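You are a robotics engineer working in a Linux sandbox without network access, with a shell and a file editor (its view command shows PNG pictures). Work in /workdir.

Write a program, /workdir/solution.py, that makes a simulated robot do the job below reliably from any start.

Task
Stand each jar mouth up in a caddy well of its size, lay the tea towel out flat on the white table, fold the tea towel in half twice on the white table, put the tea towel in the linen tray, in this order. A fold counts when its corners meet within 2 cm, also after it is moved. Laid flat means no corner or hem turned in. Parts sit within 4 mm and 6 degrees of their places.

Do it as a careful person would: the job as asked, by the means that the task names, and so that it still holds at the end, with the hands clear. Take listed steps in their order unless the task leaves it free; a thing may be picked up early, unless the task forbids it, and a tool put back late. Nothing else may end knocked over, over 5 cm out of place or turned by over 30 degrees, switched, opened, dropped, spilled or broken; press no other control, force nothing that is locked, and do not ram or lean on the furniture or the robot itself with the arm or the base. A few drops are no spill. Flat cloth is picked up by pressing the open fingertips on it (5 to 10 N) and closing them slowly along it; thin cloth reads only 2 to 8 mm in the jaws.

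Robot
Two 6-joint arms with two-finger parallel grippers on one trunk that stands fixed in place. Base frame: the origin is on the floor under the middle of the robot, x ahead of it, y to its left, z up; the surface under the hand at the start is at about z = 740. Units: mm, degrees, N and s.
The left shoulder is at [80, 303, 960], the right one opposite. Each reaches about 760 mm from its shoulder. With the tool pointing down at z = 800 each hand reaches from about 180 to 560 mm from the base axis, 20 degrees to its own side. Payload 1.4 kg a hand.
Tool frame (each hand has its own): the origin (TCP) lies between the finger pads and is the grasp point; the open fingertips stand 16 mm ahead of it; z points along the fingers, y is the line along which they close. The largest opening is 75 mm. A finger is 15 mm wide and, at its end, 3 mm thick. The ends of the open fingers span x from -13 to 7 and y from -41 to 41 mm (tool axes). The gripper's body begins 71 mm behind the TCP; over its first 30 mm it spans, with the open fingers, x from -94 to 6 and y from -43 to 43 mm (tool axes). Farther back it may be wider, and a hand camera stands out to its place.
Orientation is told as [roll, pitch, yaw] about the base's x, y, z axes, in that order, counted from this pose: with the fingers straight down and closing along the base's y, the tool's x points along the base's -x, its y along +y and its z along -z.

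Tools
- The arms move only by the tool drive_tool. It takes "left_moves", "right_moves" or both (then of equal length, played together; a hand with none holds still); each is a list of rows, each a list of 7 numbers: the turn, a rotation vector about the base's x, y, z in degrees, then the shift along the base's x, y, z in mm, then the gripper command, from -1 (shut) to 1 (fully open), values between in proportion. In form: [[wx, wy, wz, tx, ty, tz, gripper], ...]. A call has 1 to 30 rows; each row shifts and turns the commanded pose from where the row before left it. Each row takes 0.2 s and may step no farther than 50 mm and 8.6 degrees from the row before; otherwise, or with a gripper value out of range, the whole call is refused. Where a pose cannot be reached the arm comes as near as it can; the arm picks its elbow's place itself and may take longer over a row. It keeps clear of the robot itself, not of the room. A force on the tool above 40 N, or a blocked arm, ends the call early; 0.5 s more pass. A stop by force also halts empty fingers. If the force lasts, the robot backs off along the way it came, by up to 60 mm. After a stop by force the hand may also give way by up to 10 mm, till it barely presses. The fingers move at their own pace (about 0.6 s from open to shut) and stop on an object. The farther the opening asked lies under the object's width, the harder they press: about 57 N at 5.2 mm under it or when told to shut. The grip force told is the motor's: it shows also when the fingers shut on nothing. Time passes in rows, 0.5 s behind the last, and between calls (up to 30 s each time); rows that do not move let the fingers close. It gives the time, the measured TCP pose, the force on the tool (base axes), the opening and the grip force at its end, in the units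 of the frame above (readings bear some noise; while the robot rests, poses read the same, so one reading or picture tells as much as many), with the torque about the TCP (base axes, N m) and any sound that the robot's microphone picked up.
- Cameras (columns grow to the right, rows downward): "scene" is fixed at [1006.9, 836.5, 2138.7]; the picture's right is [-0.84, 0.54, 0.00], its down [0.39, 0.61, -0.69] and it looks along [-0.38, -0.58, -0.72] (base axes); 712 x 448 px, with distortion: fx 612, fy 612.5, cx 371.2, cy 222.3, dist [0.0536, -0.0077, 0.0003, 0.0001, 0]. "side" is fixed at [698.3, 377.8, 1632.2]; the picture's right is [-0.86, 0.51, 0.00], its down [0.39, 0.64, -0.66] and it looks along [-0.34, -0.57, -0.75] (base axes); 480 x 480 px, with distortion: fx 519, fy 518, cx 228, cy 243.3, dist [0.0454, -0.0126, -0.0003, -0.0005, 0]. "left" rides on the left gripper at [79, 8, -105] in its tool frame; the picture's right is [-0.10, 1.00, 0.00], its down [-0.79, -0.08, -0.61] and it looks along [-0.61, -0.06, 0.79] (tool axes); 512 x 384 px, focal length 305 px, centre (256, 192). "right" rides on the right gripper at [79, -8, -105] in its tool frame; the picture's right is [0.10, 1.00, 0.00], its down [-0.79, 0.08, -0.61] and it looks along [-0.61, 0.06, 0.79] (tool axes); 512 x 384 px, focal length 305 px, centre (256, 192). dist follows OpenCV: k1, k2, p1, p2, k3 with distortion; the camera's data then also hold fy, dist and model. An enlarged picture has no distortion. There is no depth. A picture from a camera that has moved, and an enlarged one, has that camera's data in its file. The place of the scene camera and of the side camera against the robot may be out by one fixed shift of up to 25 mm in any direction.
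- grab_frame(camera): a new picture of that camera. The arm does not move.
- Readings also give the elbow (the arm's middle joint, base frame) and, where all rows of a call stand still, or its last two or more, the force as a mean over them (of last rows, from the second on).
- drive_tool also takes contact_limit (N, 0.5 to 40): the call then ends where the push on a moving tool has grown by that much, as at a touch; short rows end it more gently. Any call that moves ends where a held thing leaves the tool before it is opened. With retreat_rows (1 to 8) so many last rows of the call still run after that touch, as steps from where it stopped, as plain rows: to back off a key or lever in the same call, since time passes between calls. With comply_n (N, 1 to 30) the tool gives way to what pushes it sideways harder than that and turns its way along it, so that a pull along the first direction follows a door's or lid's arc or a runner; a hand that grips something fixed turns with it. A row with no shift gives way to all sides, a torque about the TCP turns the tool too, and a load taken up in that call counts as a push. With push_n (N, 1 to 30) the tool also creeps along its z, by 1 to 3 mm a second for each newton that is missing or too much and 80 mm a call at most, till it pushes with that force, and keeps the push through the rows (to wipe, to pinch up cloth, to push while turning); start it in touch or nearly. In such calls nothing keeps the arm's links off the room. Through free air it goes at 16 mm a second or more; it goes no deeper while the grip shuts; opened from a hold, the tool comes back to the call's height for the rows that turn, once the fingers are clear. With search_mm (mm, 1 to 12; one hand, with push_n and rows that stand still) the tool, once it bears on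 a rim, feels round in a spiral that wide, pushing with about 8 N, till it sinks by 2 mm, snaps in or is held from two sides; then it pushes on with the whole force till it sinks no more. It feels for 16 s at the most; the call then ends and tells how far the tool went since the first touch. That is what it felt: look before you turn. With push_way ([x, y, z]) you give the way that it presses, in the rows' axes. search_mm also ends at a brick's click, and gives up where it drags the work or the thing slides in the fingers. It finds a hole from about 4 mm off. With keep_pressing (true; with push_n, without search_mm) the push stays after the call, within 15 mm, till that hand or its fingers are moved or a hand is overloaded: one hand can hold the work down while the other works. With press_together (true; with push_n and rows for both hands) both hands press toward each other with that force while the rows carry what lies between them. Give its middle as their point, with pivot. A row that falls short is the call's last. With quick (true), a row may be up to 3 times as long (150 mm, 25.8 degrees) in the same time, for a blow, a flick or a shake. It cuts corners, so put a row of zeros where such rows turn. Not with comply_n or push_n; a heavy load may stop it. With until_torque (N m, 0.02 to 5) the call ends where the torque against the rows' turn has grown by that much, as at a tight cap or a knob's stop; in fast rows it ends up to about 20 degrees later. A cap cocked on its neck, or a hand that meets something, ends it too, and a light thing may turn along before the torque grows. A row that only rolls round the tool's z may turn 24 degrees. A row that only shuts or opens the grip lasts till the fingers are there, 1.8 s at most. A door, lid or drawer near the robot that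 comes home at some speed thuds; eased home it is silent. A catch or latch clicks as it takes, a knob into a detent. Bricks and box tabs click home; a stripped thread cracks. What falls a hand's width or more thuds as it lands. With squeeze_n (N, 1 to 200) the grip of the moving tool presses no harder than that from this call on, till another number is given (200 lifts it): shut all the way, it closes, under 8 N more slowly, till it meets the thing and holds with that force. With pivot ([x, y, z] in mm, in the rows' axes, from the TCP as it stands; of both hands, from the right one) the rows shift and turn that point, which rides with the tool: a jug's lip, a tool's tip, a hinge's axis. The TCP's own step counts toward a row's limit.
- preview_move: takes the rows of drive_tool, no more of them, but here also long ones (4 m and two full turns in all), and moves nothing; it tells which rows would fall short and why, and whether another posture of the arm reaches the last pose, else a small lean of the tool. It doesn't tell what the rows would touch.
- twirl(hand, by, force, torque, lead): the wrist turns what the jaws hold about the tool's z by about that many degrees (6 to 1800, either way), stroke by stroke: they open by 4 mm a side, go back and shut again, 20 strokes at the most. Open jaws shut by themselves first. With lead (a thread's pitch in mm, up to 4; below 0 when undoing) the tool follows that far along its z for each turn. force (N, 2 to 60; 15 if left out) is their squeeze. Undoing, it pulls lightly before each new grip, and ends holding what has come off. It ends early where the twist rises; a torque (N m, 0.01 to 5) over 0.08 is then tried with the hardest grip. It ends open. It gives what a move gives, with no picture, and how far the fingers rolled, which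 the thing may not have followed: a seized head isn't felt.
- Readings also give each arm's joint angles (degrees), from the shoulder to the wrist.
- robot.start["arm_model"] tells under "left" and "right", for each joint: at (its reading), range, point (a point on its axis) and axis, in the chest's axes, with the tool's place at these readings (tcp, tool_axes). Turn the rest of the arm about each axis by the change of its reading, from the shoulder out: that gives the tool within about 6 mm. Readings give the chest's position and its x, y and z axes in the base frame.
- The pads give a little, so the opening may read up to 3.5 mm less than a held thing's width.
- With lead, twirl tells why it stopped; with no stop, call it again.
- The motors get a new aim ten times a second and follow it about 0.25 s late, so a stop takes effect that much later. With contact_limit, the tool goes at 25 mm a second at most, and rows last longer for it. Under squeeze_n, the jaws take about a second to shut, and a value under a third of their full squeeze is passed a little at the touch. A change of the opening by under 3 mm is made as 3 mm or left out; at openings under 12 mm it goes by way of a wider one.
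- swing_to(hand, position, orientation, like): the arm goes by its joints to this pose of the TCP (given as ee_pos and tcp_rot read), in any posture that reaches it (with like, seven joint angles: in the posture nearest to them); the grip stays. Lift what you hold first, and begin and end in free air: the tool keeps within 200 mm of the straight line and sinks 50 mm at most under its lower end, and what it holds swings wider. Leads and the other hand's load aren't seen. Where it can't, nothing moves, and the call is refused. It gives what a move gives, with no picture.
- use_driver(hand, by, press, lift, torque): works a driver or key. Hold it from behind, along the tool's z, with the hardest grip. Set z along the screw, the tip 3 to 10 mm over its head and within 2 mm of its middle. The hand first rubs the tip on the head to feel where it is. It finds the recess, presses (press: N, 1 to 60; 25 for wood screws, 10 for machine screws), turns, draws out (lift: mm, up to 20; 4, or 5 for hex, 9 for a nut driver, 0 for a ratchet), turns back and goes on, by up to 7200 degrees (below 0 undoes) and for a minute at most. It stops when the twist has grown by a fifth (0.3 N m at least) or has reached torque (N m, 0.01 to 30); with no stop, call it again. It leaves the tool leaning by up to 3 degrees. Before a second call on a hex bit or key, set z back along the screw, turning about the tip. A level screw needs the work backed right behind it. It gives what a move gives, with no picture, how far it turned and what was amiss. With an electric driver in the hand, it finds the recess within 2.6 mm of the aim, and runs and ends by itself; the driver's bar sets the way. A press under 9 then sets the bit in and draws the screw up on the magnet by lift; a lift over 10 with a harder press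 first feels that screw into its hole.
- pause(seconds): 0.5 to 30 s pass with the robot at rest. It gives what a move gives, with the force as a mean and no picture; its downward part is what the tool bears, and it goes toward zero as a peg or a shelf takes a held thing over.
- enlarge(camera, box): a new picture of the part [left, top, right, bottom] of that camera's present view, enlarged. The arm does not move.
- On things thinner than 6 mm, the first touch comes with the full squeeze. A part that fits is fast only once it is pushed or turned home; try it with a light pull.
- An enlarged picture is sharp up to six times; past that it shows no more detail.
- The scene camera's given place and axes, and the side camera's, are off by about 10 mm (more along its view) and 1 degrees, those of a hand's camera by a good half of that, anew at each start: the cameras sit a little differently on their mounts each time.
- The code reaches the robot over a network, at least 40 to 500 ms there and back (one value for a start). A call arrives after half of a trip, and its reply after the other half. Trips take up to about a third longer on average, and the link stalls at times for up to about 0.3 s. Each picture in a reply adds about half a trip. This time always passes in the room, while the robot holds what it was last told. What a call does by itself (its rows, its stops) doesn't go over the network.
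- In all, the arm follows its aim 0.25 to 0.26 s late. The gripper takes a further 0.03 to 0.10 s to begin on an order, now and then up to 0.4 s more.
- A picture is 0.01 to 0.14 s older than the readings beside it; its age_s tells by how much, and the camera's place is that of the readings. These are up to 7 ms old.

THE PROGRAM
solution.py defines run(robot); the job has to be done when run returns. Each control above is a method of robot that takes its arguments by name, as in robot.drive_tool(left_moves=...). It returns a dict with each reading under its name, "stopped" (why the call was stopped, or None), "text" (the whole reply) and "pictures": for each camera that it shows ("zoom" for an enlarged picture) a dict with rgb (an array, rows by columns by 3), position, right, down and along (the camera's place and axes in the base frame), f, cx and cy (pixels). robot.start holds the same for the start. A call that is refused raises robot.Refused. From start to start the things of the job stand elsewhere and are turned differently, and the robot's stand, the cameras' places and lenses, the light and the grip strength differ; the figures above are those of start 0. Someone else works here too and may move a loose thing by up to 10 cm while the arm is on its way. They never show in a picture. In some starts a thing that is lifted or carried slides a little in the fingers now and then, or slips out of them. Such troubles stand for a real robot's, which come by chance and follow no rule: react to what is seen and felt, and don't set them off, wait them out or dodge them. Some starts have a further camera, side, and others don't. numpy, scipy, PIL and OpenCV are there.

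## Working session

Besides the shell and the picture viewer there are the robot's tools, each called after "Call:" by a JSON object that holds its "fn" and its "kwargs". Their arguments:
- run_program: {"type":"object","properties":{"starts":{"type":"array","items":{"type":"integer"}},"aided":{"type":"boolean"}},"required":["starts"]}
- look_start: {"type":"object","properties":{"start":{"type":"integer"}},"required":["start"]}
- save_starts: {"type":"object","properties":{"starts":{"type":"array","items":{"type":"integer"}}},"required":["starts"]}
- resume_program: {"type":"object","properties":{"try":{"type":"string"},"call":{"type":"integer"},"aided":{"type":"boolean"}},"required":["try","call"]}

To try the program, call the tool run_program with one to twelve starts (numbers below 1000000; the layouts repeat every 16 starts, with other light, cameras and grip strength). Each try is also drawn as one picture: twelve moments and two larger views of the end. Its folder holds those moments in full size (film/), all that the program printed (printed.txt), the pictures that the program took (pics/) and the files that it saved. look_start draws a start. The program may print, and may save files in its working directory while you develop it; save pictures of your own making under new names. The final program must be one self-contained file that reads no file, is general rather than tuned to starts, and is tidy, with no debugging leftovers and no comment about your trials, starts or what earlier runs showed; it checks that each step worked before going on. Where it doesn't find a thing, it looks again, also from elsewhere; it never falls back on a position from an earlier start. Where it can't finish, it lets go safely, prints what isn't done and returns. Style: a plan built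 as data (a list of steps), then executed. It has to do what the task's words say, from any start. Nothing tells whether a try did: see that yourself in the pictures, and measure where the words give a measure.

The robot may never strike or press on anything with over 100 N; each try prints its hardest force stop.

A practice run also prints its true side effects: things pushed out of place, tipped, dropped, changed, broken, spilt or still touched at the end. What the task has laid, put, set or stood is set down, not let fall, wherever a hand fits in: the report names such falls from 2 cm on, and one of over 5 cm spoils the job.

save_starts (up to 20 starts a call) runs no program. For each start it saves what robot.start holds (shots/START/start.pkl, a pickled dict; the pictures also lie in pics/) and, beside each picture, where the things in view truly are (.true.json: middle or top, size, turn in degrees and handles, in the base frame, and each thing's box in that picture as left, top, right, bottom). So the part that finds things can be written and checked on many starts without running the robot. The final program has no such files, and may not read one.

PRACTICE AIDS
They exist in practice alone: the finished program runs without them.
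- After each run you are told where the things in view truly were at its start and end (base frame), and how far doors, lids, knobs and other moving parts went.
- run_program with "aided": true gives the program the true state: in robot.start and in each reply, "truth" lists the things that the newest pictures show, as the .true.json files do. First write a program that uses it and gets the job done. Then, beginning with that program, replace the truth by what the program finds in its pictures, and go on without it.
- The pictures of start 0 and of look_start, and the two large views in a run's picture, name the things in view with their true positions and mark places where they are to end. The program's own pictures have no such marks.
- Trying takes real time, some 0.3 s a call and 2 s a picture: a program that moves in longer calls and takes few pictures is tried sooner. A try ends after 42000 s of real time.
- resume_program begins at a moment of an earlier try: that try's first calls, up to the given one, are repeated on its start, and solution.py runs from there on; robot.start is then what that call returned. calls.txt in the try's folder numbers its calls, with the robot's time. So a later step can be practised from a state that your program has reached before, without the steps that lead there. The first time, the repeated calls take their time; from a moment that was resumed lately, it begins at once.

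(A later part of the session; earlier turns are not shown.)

View /workdir/view/a.png

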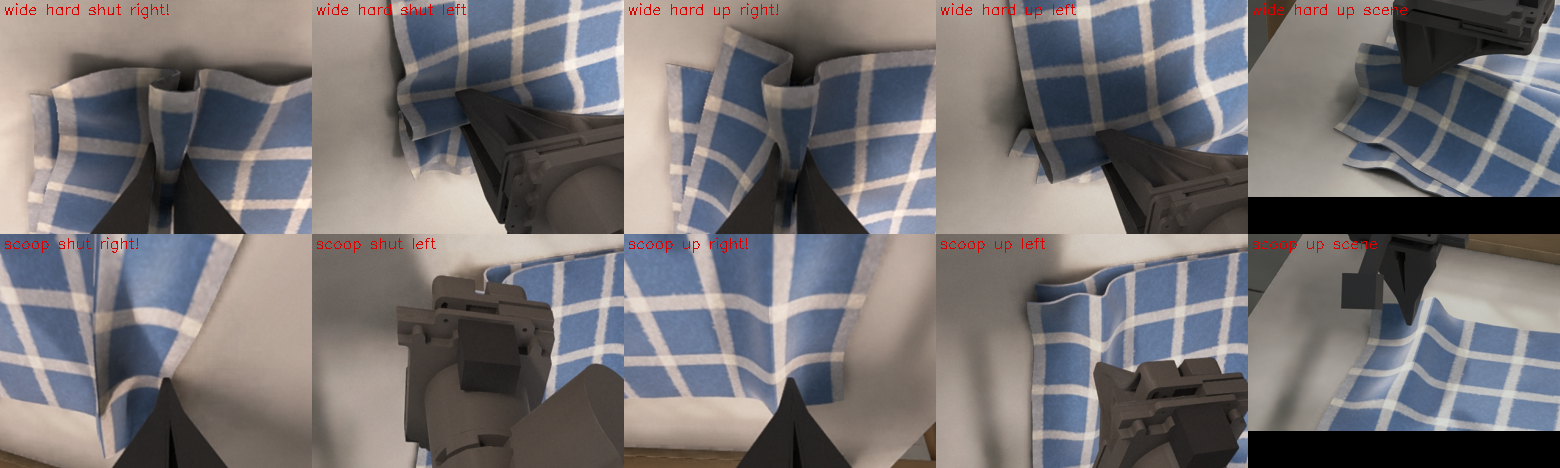

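```bash
cd /workdir
cat >> dev/kit.py <<'EOF'
SLOW=np.append(np.linspace(1,.33,8),[0,0])
def do(st,h,force,label,ramp=SLOW,cam='scene'):
    say(label,'cost',round(h.cost,1),round(min(h.mutual_gap,999))); me=h.pulls[0].arm.name+'!'
    st.park(*[a for a in st.arms if a not in h.paths] or [h.pulls[1].arm])
    for a,p in h.paths.items(): a.opening=h.kind.opening; st.travel(a,p[0],rest=2)
    mid=lambda k:np.mean([p.track[k] for p in h.pulls],0)
    close(h,force,ramp); tell(st,'closed',[(p.arm.tip-p.track[0]).round() for p in h.pulls]); film(st,surroundings(mid(0),130),[cam],label+' shut')
    top=(TOP+1)*SUBSTEPS; h.advance(SUBSTEPS+2,top); tell(st,'top'); film(st,surroundings(at_height(mid(TOP),TABLE_Z),100,170),[cam],'top')
    h.advance(top,-2*SUBSTEPS-1); h.rig.settle({a:p[-2*SUBSTEPS-1] for a,p in h.paths.items()},within=6,tries=1); tell(st,'laid'); end=surroundings(at_height(mid(-3),TABLE_Z),125); film(st,end,[cam],'laid')
    h.release(); c=tell(st,'released'); film(st,end,[me,cam],'free'); return c
EOF
cat > dev/x_r.py <<'EOF'
def experiment(robot):
    st=restore(robot,'/workdir/runs/019_start4/t342.pk'); L,R=st.arms; c=at_height(tell(st,'start'),TABLE_Z)
    a,b=(c[0]+c[1])/2,(c[2]+c[3])/2; along=unit(b-a); inward=-left_of(along); way=-along
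    spot=(a+b)/2+97*inward; kind=Pinch(60,0,6,4,15)
    track=laying_track(spot,spot+60*way,way,130,kind.drop)
    h=Haul(st,[Pull(R,track,np.full(len(track),bearing(way)),40*way+12*UP)],kind); c=at_height(do(st,h,12,'fold2'),TABLE_Z)
    save(st,'quarter')
    spot=c.mean(0)+97*inward+118*way; kind=Pinch(60,0,6,4,22)
    way=heading(st.room.tray.place[2]+np.pi/2); way*=-np.sign(way[1])
    track=laying_track(spot,at_height(st.room.tray.middle,TRAY_FLOOR)+30*way,way,110,kind.drop,25)
    h=Haul(st,[Pull(R,track,np.full(len(track),bearing(way)),10*way+12*UP)],kind); do(st,h,12,'tray')
EOF
python3 build.py x_r.py
cat > dev/r.sh <<'EOF'
#!/bin/bash
cd /workdir; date; d=$(ls -dt runs/*/ | head -1); echo $d; cat $d/out.txt | dev/c.sh | cut -c1-220; cp $d/film1.png view/a.png
EOF
chmod +x dev/r.sh
```

```text
2843 lines
```

Call:
{"fn": "resume_program", "kwargs": {"try": "019_start4", "call": 342, "aided": true}}

```text
start 4: the program ran to its end; ended at 731 s after 27 calls; force stops 0; side effects: none; picture: runs/021_start4/film.png
truly, at the start (base frame, mm): jar caddy middle [452.0, 300.0, 757.0], turned -90.0 degrees; small washed jar middle [565.0, 141.0, 773.0], turned -70.0 degrees; small washed jar middle [347.0, 211.0, 773.0], turned -120.0 degrees; large washed jar middle [668.0, 85.0, 787.0], turned -152.0 degrees; large washed jar middle [395.0, 97.0, 787.0], turned 73.0 degrees; tea towel middle [509.0, -115.0, 758.0], its own corners [[502.0, -95.0, 743.0], [425.0, -222.0, 767.0], [550.0, -180.0, 765.0], [556.0, 28.0, 741.0]], 27% lying open; white table top [542.0, -85.0, 740.0], turned 90.0 degrees; tray top [442.0, -405.0, 744.0], turned -90.0 degrees
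truly, at the end (base frame, mm): jar caddy middle [451.0, 300.0, 757.0], turned -88.0 degrees; small washed jar middle [403.0, 299.0, 783.0], turned -51.0 degrees; small washed jar middle [341.0, 296.0, 783.0], turned -26.0 degrees; large washed jar middle [473.0, 300.0, 797.0], turned -153.0 degrees; large washed jar middle [552.0, 303.0, 797.0], turned 106.0 degrees; tea towel middle [415.0, -386.0, 760.0], its own corners [[428.0, -339.0, 745.0], [388.0, -329.0, 745.0], [345.0, -301.0, 756.0], [339.0, -303.0, 765.0]], 19% lying open; white table top [542.0, -85.0, 740.0], turned 90.0 degrees; tray top [442.0, -405.0, 744.0], turned -90.0 degrees; linen tray middle [442.0, -405.0, 752.0], turned -90.0 degrees; pipe lamp leaflet middle [537.0, -300.0, 543.0], turned -90.0 degrees
```

```bash
/workdir/dev/r.sh
```

```text
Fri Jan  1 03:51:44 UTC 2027
runs/021_start4/
[0 0s] start [[350 -119 8] [367 -125 2] [359 192 1] [354 194 13]] [19 13 313 317 311 319] 0.5 758.0 [45.8 0.1 45.8 0.1]
[0 0s] fold2 cost 1.1 999
[4 691s] pressed [[451 36 742] [-2 -0 19]]
[5 696s] closed [[2 1 2]] [[355 -94 8] [371 -100 2] [364 174 1] [410 170 14]] [18 47 269 274 268 273] 0.42 772.0 [45.8 0.0 4.8 32.7]
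[7 699s] top [[416 81 1] [434 85 1] [413 161 1] [454 169 1]] [18 41 95 78 80 86] 0.12 920.0 [45.8 0.0 4.2 54.9]
[9 703s] laid [[398 49 5] [422 52 1] [397 131 1] [419 133 12]] [24 24 86 82 82 81] 0.23 775.0 [45.8 0.0 4.2 55.2]
[12 707s] released [[398 49 4] [422 52 1] [397 133 1] [421 135 11]] [24 26 89 84 84 83] 0.25 768.0 [45.8 0.1 60.5 0.1]
[14 707s] tray cost 0.5 999
[17 714s] pressed [[507 -23 740] [-2 -1 17]]
[18 719s] closed [[ 6 11 1]] [[394 46 1] [420 49 1] [388 113 1] [410 118 13]] [26 25 74 71 67 70] 0.21 783.0 [45.8 0.1 3.7 54.8]
[20 724s] top [[427 -296 27] [394 -272 13] [357 -265 11] [349 -244 34]] [43 32 94 37 78 57] 0.11 938.0 [45.8 0.2 3.5 55.0]
[22 727s] laid [[431 -339 5] [391 -328 5] [346 -300 16] [340 -302 26]] [41 11 99 53 93 60] 0.17 808.0 [45.8 0.0 3.5 55.1]
[25 731s] released [[430 -338 5] [390 -328 5] [346 -300 16] [340 -302 25]] [41 10 98 52 91 58] 0.19 793.0 [45.8 0.0 60.3 0.0]
[27 731s] END maxrss 102
```

View /workdir/view/a.png

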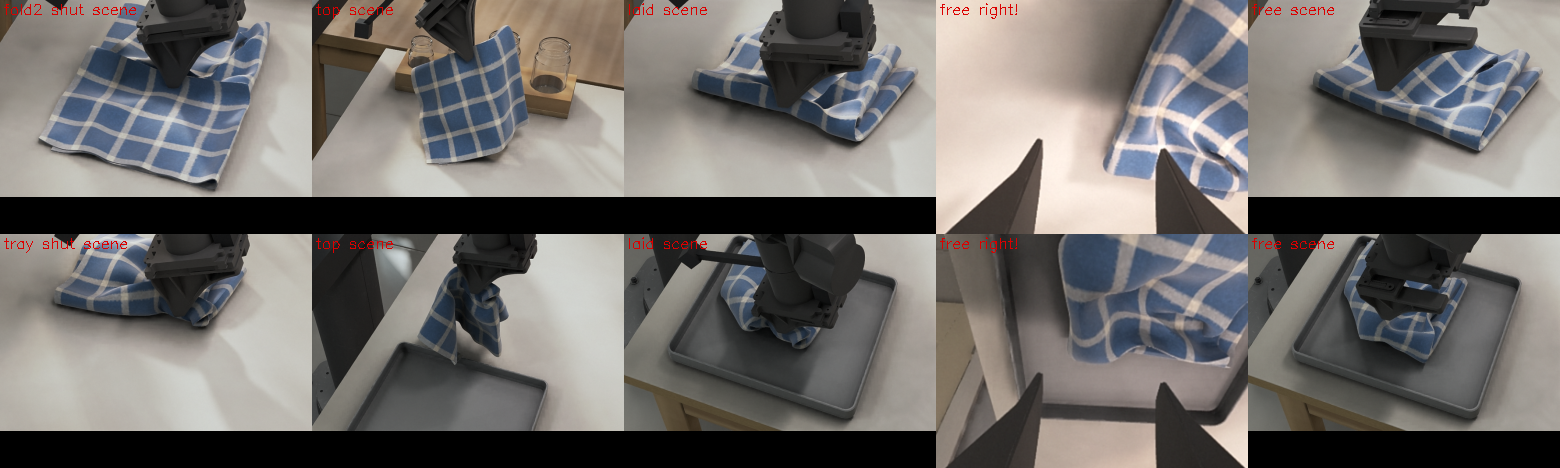

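```bash
cd /workdir
cat > dev/x_r.py <<'EOF'
def experiment(robot):
    st=restore(robot,'/workdir/runs/019_start4/t342.pk'); L,R=st.arms; c=at_height(tell(st,'start'),TABLE_Z)
    a,b=(c[0]+c[1])/2,(c[2]+c[3])/2; along=unit(b-a); inward=-left_of(along); way=-along
    if VARIANT==0:
        spot=(a+b)/2+97*inward; kind=Pinch(60,0,6,4,15)
        track=laying_track(spot,spot+90*way,way,175,kind.drop)
        h=Haul(st,[Pull(R,track,np.full(len(track),bearing(way)),40*way+12*UP)],kind)
    else:
        kind=Pinch(56,0,6,4,15); grips=(a+b)/2+np.outer([24,172],inward)
        h=best_haul(st,lays(st,grips,[along]*2,inward,(194,155),kind)+lays(st,grips[::-1],[-along]*2,-inward,(194,155),kind)); say(show_haul(h))
    do(st,h,12,'fold2'); save(st,'quarter')
VARIANT=0
EOF
python3 build.py x_r.py
```

```text
2844 lines
```

Call:
{"fn": "resume_program", "kwargs": {"try": "019_start4", "call": 342, "aided": true}}

```text
start 4: the program ran to its end; ended at 710 s after 14 calls; force stops 0; side effects: none; picture: runs/022_start4/film.png
truly, at the start (base frame, mm): jar caddy middle [452.0, 300.0, 757.0], turned -90.0 degrees; small washed jar middle [565.0, 141.0, 773.0], turned -70.0 degrees; small washed jar middle [347.0, 211.0, 773.0], turned -120.0 degrees; large washed jar middle [668.0, 85.0, 787.0], turned -152.0 degrees; large washed jar middle [395.0, 97.0, 787.0], turned 73.0 degrees; tea towel middle [509.0, -115.0, 758.0], its own corners [[502.0, -95.0, 743.0], [425.0, -222.0, 767.0], [550.0, -180.0, 765.0], [556.0, 28.0, 741.0]], 27% lying open; white table top [542.0, -85.0, 740.0], turned 90.0 degrees; tray top [442.0, -405.0, 744.0], turned -90.0 degrees
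truly, at the end (base frame, mm): jar caddy middle [451.0, 300.0, 757.0], turned -88.0 degrees; small washed jar middle [403.0, 299.0, 783.0], turned -51.0 degrees; small washed jar middle [341.0, 296.0, 783.0], turned -26.0 degrees; large washed jar middle [473.0, 300.0, 797.0], turned -153.0 degrees; large washed jar middle [552.0, 303.0, 797.0], turned 106.0 degrees; tea towel middle [455.0, 8.0, 749.0], its own corners [[367.0, 76.0, 741.0], [376.0, 92.0, 741.0], [369.0, 96.0, 741.0], [389.0, 91.0, 756.0]], 24% lying open; white table top [542.0, -85.0, 740.0], turned 90.0 degrees; tray top [442.0, -405.0, 744.0], turned -90.0 degrees; linen tray middle [442.0, -405.0, 752.0], turned -90.0 degrees; pipe lamp leaflet middle [537.0, -300.0, 543.0], turned -90.0 degrees
```

```bash
cd /workdir; dev/r.sh; cp view/a.png view/b.png; sed -i 's/^VARIANT=0/VARIANT=1/' dev/x_r.py; python3 build.py x_r.py
```

```text
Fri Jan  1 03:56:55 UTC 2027
runs/022_start4/
[0 0s] start [[350 -119 8] [367 -125 2] [359 192 1] [354 194 13]] [19 13 313 317 311 319] 0.5 758.0 [45.8 0.1 45.8 0.1]
[0 0s] fold2 cost 1.3 999
[4 691s] pressed [[453 37 741] [-2 -1 16]]
[5 697s] closed [[ 4 -0 2]] [[356 -93 8] [372 -100 2] [366 169 1] [381 161 16]] [18 22 255 269 262 261] 0.41 769.0 [45.8 0.1 3.5 54.7]
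[7 701s] top [[397 157 28] [411 177 21] [404 200 22] [433 214 33]] [25 34 68 24 43 45] 0.1 958.0 [45.8 0.1 3.3 54.7]
[9 705s] laid [[366 74 1] [375 90 1] [368 94 1] [387 91 16]] [18 24 30 8 20 19] 0.21 798.0 [45.8 0.1 3.3 54.6]
[12 709s] released [[366 77 1] [375 93 1] [368 97 1] [388 92 16]] [18 25 30 8 20 19] 0.24 794.0 [45.8 0.0 60.1 0.0]
[14 709s] END maxrss 97
2844 lines
```

Call:
{"fn": "resume_program", "kwargs": {"try": "019_start4", "call": 342, "aided": true}}

```text
start 4: the program ran to its end; ended at 750 s after 17 calls; force stops 0; side effects: none; picture: runs/023_start4/film.png
truly, at the start (base frame, mm): jar caddy middle [452.0, 300.0, 757.0], turned -90.0 degrees; small washed jar middle [565.0, 141.0, 773.0], turned -70.0 degrees; small washed jar middle [347.0, 211.0, 773.0], turned -120.0 degrees; large washed jar middle [668.0, 85.0, 787.0], turned -152.0 degrees; large washed jar middle [395.0, 97.0, 787.0], turned 73.0 degrees; tea towel middle [509.0, -115.0, 758.0], its own corners [[502.0, -95.0, 743.0], [425.0, -222.0, 767.0], [550.0, -180.0, 765.0], [556.0, 28.0, 741.0]], 27% lying open; white table top [542.0, -85.0, 740.0], turned 90.0 degrees; tray top [442.0, -405.0, 744.0], turned -90.0 degrees
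truly, at the end (base frame, mm): jar caddy middle [451.0, 300.0, 757.0], turned -88.0 degrees; small washed jar middle [403.0, 299.0, 783.0], turned -51.0 degrees; small washed jar middle [341.0, 296.0, 783.0], turned -26.0 degrees; large washed jar middle [473.0, 300.0, 797.0], turned -153.0 degrees; large washed jar middle [552.0, 303.0, 797.0], turned 106.0 degrees; tea towel middle [387.0, 88.0, 747.0], its own corners [[290.0, 9.0, 747.0], [307.0, 6.0, 741.0], [287.0, 44.0, 748.0], [301.0, 81.0, 741.0]], 27% lying open; white table top [542.0, -85.0, 740.0], turned 90.0 degrees; tray top [442.0, -405.0, 744.0], turned -90.0 degrees
```

```bash
cd /workdir; dev/r.sh; python3 -c "
import cv2,numpy as np; cv2.imwrite('view/a.png',np.vstack([cv2.imread('view/b.png'),cv2.imread('view/a.png')]))"
```

```text
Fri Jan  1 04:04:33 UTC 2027
runs/023_start4/
[0 0s] start [[350 -119 8] [367 -125 2] [359 192 1] [354 194 13]] [19 13 313 317 311 319] 0.5 758.0 [45.8 0.1 45.8 0.1]
[0 0s] c17.0 gap10 l [529 36]>[475 140] r [381 35]>[327 140]
[0 0s] fold2 cost 17.0 10
[6 721s] pressed [[530 34 740] [-1 -1 18] [382 38 744] [-2 -2 14]]
[7 736s] closed [[ 4 -4 -0] [4 5 4]] [[351 -83 6] [366 -91 2] [372 180 1] [368 179 15]] [17 14 262 271 263 270] 0.43 761.0 [3.3 49.7 3.5 10.9]
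[9 740s] top [[289 -68 26] [313 -39 10] [289 -41 25] [284 -14 29]] [40 27 54 28 27 42] 0.1 915.0 [3.3 49.1 3.3 9.8]
[12 745s] laid [[288 15 9] [306 12 1] [287 47 10] [302 83 1]] [19 40 70 40 32 71] 0.25 779.0 [3.3 49.0 3.3 10.2]
[15 750s] released [[290 9 7] [307 6 1] [286 44 8] [300 81 1]] [18 40 73 43 35 75] 0.27 771.0 [56.3 0.0 56.3 0.1]
[17 750s] END maxrss 187
```

View /workdir/view/a.png

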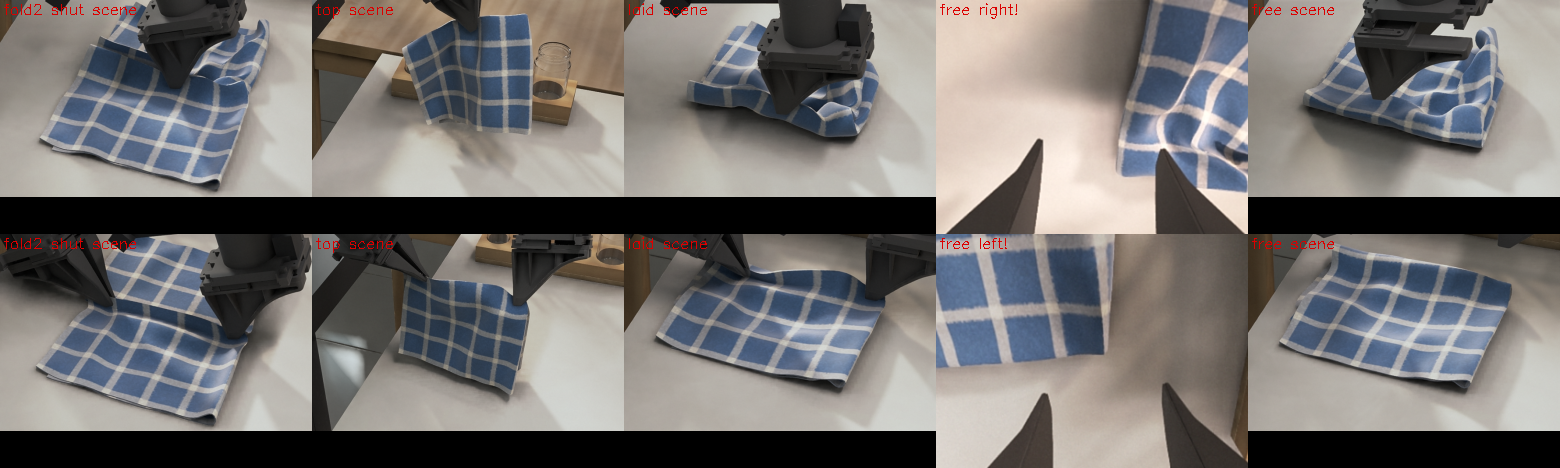

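```bash
cd /workdir
cat >> dev/kit.py <<'EOF'
def long_track(start,end,way,height,run,drop):
    top=end-run*way+height*UP; rise=np.array([[0.02,0.12],[0.22,0.45],[0.58,0.8],[1,1],[1,1]])
    d=np.array([[.75*run,.8*height],[.5*run,.57*height],[.28*run,.35*height],[25,drop+14],[0,drop]])
    return np.vstack([start,start+(top-start)*rise[:,[0,0,1]],end+d@[-way,UP]])
def to_tray(st,R,crease,way,force=8,high=48,inset=30):
    kind=Pinch(54,27,6,4,16); spot=crease-inset*way
    w=heading(st.room.tray.place[2]+np.pi/2); w*=np.sign(w@way); end=at_height(st.room.tray.middle,TRAY_FLOOR)+(80-inset)*w
    pre=at_height(end,TABLE_Z)-100*w; k=np.array([0,.05,.15,.4,.7,1])[:,None]
    track=np.vstack([spot+k*(pre-spot)+np.outer([0,12,30,high,high,high],UP),end+np.array([[60,high-8],[25,30],[0,kind.drop]])@[-w,UP]])
    h=Haul(st,[Pull(R,track,np.interp(np.arange(len(track)),[1,5],[0,wrap(bearing(w)-bearing(way))])+bearing(way),5*w+10*UP)],kind); do(st,h,force,'tray')
EOF
cat > dev/x_r.py <<'EOF'
def experiment(robot):
    st=restore(robot,'/workdir/runs/019_start4/t342.pk'); L,R=st.arms; c=at_height(tell(st,'start'),TABLE_Z)
    a,b=(c[0]+c[1])/2,(c[2]+c[3])/2; along=unit(b-a); inward=-left_of(along); way=-along
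    spot=(a+b)/2+97*inward; kind=Pinch(56,0,6,4,15); track=long_track(spot,spot+170*way,way,195,310,kind.drop)
    hands=[(R,0)] if VARIANT==0 else [(R,-73),(L,75)]
    h=Haul(st,[Pull(A,track+x*inward,np.full(len(track),bearing(way)),30*way+12*UP) for A,x in hands],kind)
    if VARIANT and h.cost>12:
        g=Haul(st,[Pull(A,track+x*inward,np.full(len(track),bearing(way)),30*way+12*UP) for A,x in [(L,-73),(R,75)]],kind); say(h.cost,g.cost); h=min(h,g,key=lambda h:h.cost)
    assert h.cost<1e3
    do(st,h,12,'fold2'); save(st,'quarter')
    to_tray(st,R,spot+(170+22)*way,way)
VARIANT=0
EOF
python3 build.py x_r.py
```

```text
2854 lines
```

Call:
{"fn": "resume_program", "kwargs": {"try": "019_start4", "call": 342, "aided": true}}

```text
start 4: the program ran to its end; ended at 739 s after 29 calls; force stops 0; side effects: none; picture: runs/024_start4/film.png
truly, at the start (base frame, mm): jar caddy middle [452.0, 300.0, 757.0], turned -90.0 degrees; small washed jar middle [565.0, 141.0, 773.0], turned -70.0 degrees; small washed jar middle [347.0, 211.0, 773.0], turned -120.0 degrees; large washed jar middle [668.0, 85.0, 787.0], turned -152.0 degrees; large washed jar middle [395.0, 97.0, 787.0], turned 73.0 degrees; tea towel middle [509.0, -115.0, 758.0], its own corners [[502.0, -95.0, 743.0], [425.0, -222.0, 767.0], [550.0, -180.0, 765.0], [556.0, 28.0, 741.0]], 27% lying open; white table top [542.0, -85.0, 740.0], turned 90.0 degrees; tray top [442.0, -405.0, 744.0], turned -90.0 degrees
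truly, at the end (base frame, mm): jar caddy middle [451.0, 300.0, 757.0], turned -88.0 degrees; small washed jar middle [403.0, 299.0, 783.0], turned -51.0 degrees; small washed jar middle [341.0, 296.0, 783.0], turned -26.0 degrees; large washed jar middle [473.0, 300.0, 797.0], turned -153.0 degrees; large washed jar middle [552.0, 303.0, 797.0], turned 106.0 degrees; tea towel middle [444.0, -391.0, 749.0], its own corners [[351.0, -320.0, 745.0], [367.0, -306.0, 746.0], [363.0, -306.0, 747.0], [358.0, -309.0, 762.0]], 26% lying open; white table top [542.0, -85.0, 740.0], turned 90.0 degrees; tray top [442.0, -405.0, 744.0], turned -90.0 degrees; linen tray middle [442.0, -405.0, 752.0], turned -90.0 degrees; pipe lamp leaflet middle [537.0, -300.0, 543.0], turned -90.0 degrees
```

```bash
cd /workdir; dev/r.sh; cp view/a.png view/b.png; sed -i 's/^VARIANT=0/VARIANT=1/' dev/x_r.py; python3 build.py x_r.py
```

```text
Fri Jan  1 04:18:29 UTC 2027
runs/024_start4/
[0 0s] start [[350 -119 8] [367 -125 2] [359 192 1] [354 194 13]] [19 13 313 317 311 319] 0.5 758.0 [45.8 0.1 45.8 0.1]
[0 0s] fold2 cost 1.4 999
[4 691s] pressed [[451 36 741] [-2 -0 17]]
[5 697s] closed [[3 1 2]] [[356 -91 7] [372 -98 2] [361 172 1] [356 173 14]] [18 13 264 270 263 271] 0.44 769.0 [45.8 0.0 4.0 54.6]
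[7 701s] top [[410 170 12] [433 179 10] [427 189 8] [434 208 16]] [24 21 45 11 25 29] 0.1 959.0 [45.8 0.1 3.7 55.1]
[9 706s] laid [[367 -7 1] [379 9 1] [372 9 1] [363 7 16]] [20 17 20 7 16 22] 0.23 782.0 [45.8 0.0 3.7 55.2]
[12 710s] released [[367 -7 1] [379 9 1] [371 10 1] [363 7 16]] [20 17 20 8 17 22] 0.25 767.0 [45.8 0.1 55.4 0.1]
[14 710s] tray cost 1.0 999
[19 720s] pressed [[ 456 -155 740] [-0 -1 13]]
[20 728s] closed [[ -0 -12 0]] [[367 -10 1] [379 6 1] [372 6 1] [364 3 16]] [19 17 20 7 16 21] 0.24 776.0 [45.8 0.1 7.5 11.9]
[22 731s] top [[364 -160 1] [376 -146 1] [369 -145 1] [362 -148 17]] [19 18 20 7 16 22] 0.23 803.0 [45.8 0.1 6.6 7.6]
[24 734s] laid [[352 -319 5] [368 -305 6] [364 -305 7] [359 -308 22]] [21 16 21 4 18 18] 0.24 779.0 [45.8 0.0 6.6 7.7]
[27 739s] released [[352 -319 5] [368 -305 6] [364 -305 7] [359 -308 22]] [21 16 21 4 18 18] 0.26 767.0 [45.8 0.0 54.1 0.1]
[29 739s] END maxrss 102
2854 lines
```

Call:
{"fn": "resume_program", "kwargs": {"try": "019_start4", "call": 342, "aided": true}}

```text
start 4: the program ran to its end; ended at 678 s after 0 calls; force stops 0; side effects: none; picture: runs/025_start4/film.png
truly, at the start (base frame, mm): jar caddy middle [452.0, 300.0, 757.0], turned -90.0 degrees; small washed jar middle [565.0, 141.0, 773.0], turned -70.0 degrees; small washed jar middle [347.0, 211.0, 773.0], turned -120.0 degrees; large washed jar middle [668.0, 85.0, 787.0], turned -152.0 degrees; large washed jar middle [395.0, 97.0, 787.0], turned 73.0 degrees; tea towel middle [509.0, -115.0, 758.0], its own corners [[502.0, -95.0, 743.0], [425.0, -222.0, 767.0], [550.0, -180.0, 765.0], [556.0, 28.0, 741.0]], 27% lying open; white table top [542.0, -85.0, 740.0], turned 90.0 degrees; tray top [442.0, -405.0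, 744.0], turned -90.0 degrees
truly, at the end (base frame, mm): jar caddy middle [451.0, 300.0, 757.0], turned -88.0 degrees; small washed jar middle [403.0, 299.0, 783.0], turned -51.0 degrees; small washed jar middle [341.0, 296.0, 783.0], turned -26.0 degrees; large washed jar middle [473.0, 300.0, 797.0], turned -153.0 degrees; large washed jar middle [552.0, 303.0, 797.0], turned 106.0 degrees; tea towel middle [449.0, 34.0, 743.0], its own corners [[350.0, -120.0, 748.0], [367.0, -126.0, 742.0], [360.0, 191.0, 741.0], [355.0, 193.0, 753.0]], 50% lying open; white table top [542.0, -85.0, 740.0], turned 90.0 degrees; tray top [442.0, -405.0, 744.0], turned -90.0 degrees
```

```bash
cd /workdir; dev/r.sh; python3 -c "
import cv2,numpy as np; cv2.imwrite('view/a.png',np.vstack([cv2.imread('view/b.png'),cv2.imread('view/a.png')]))"
```

```text
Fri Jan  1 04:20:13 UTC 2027
runs/025_start4/
[0 0s] start [[350 -119 8] [367 -125 2] [359 192 1] [354 194 13]] [19 13 313 317 311 319] 0.5 758.0 [45.8 0.1 45.8 0.1]
[0 0s] 1024.1123582493112 1023.0206862721293
Traceback most recent call last:
 File "solution.py" line 2716 in run
 try: experimentSPY
 ~~~~~~~~~~^^^^^
 File "solution.py" line 2850 in experiment
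 assert h.cost<1e3
 ^^^^^^^^^^
AssertionError

[0 0s] END maxrss 127cp: cannot stat 'runs/025_start4//film1.png': No such file or directory
```

View /workdir/view/a.png

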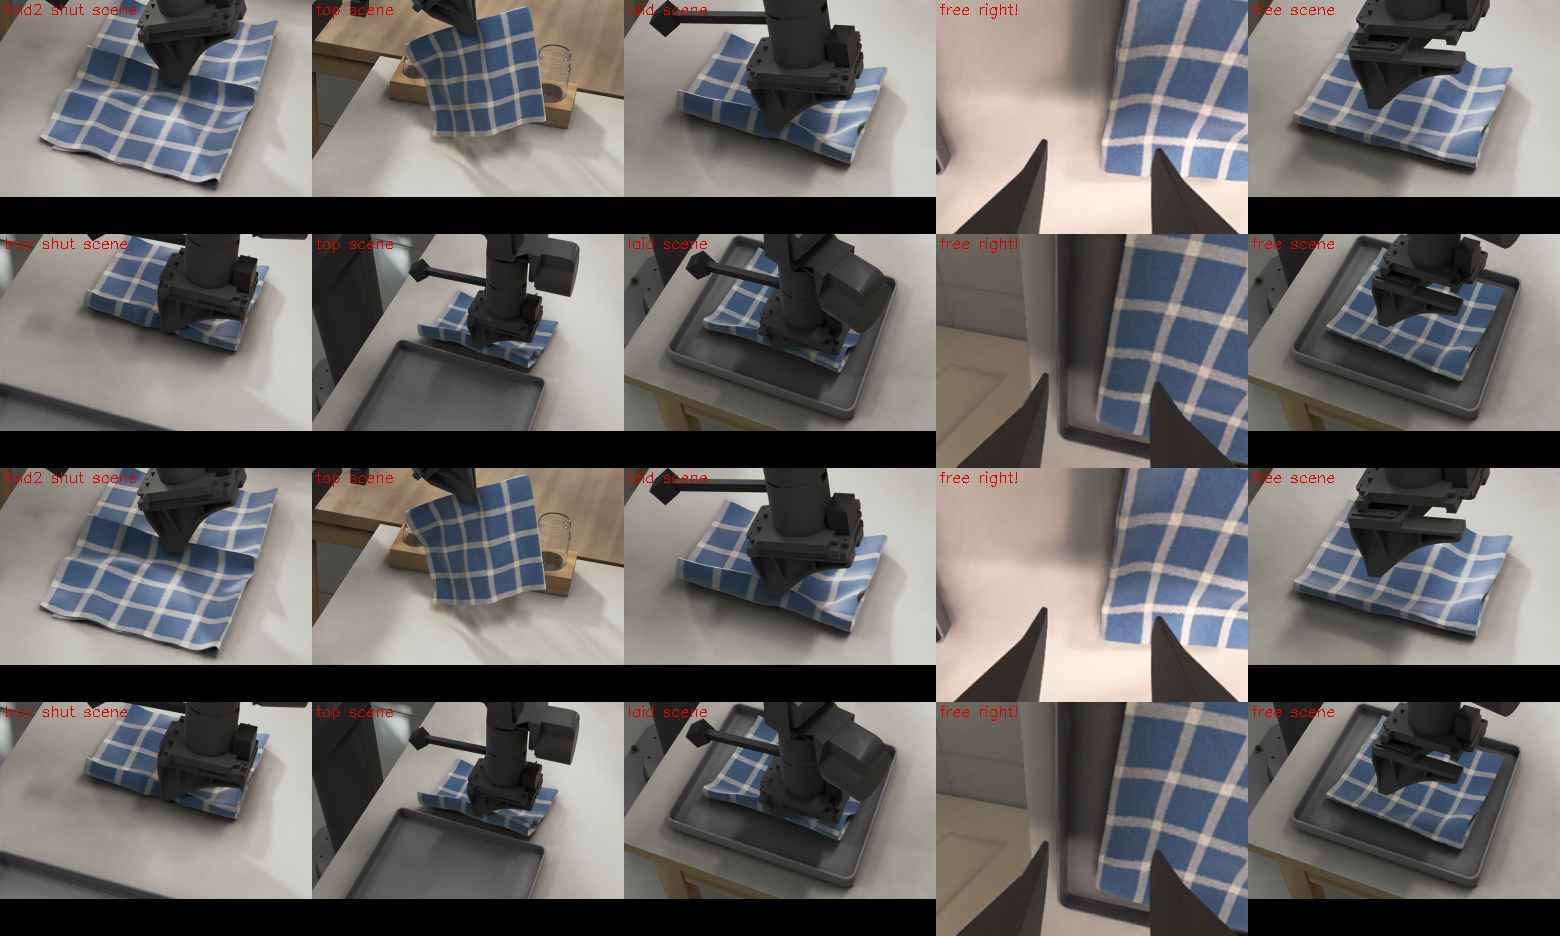

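```bash
cd /workdir; wc -l src/*.py; ls dev | head -100
```

```text
   105 src/00_head.py
   195 src/10_arm.py
   143 src/20_rig.py
   144 src/30_view.py
   250 src/35_calib.py
   148 src/40_find.py
   145 src/42_jars_see.py
    99 src/43_close.py
    80 src/45_room.py
   154 src/50_station.py
   173 src/55_survey.py
   119 src/60_jar_plan.py
   252 src/62_jar_move.py
   183 src/70_towel_see.py
   223 src/72_towel_haul.py
   227 src/74_towel_steps.py
    41 src/80_plan.py
  2681 total
__pycache__
c.sh
ed.py
fake.py
harness.py
jr.py
kin.py
kit.py
lg.py
mont.py
o.sh
pick.py
pics.py
pnp.pkl
r.sh
replay.py
rows.py
s.sh
seq.py
sol.py
t1.py
t10.py
t11.py
t12.py
t13.py
t14.py
t15.py
t16.py
t17.py
t18.py
t19.py
t2.py
t20.py
t21.py
t22.py
t23.py
t24.py
t25.py
t26.py
t27.py
t28.py
t29.py
t3.py
t30.py
t31.py
t32.py
t33.py
t34.py
t35.py
t36.py
t37.py
t3b.py
t4.py
t5.py
t6.py
t7.py
t8.py
t9.py
truth.py
tw.py
vis0.py
x_calib.py
x_full.py
x_jars.py
x_r.py
x_r1.py
x_r2.py
x_r3.py
x_towel.py
xbot.py
```

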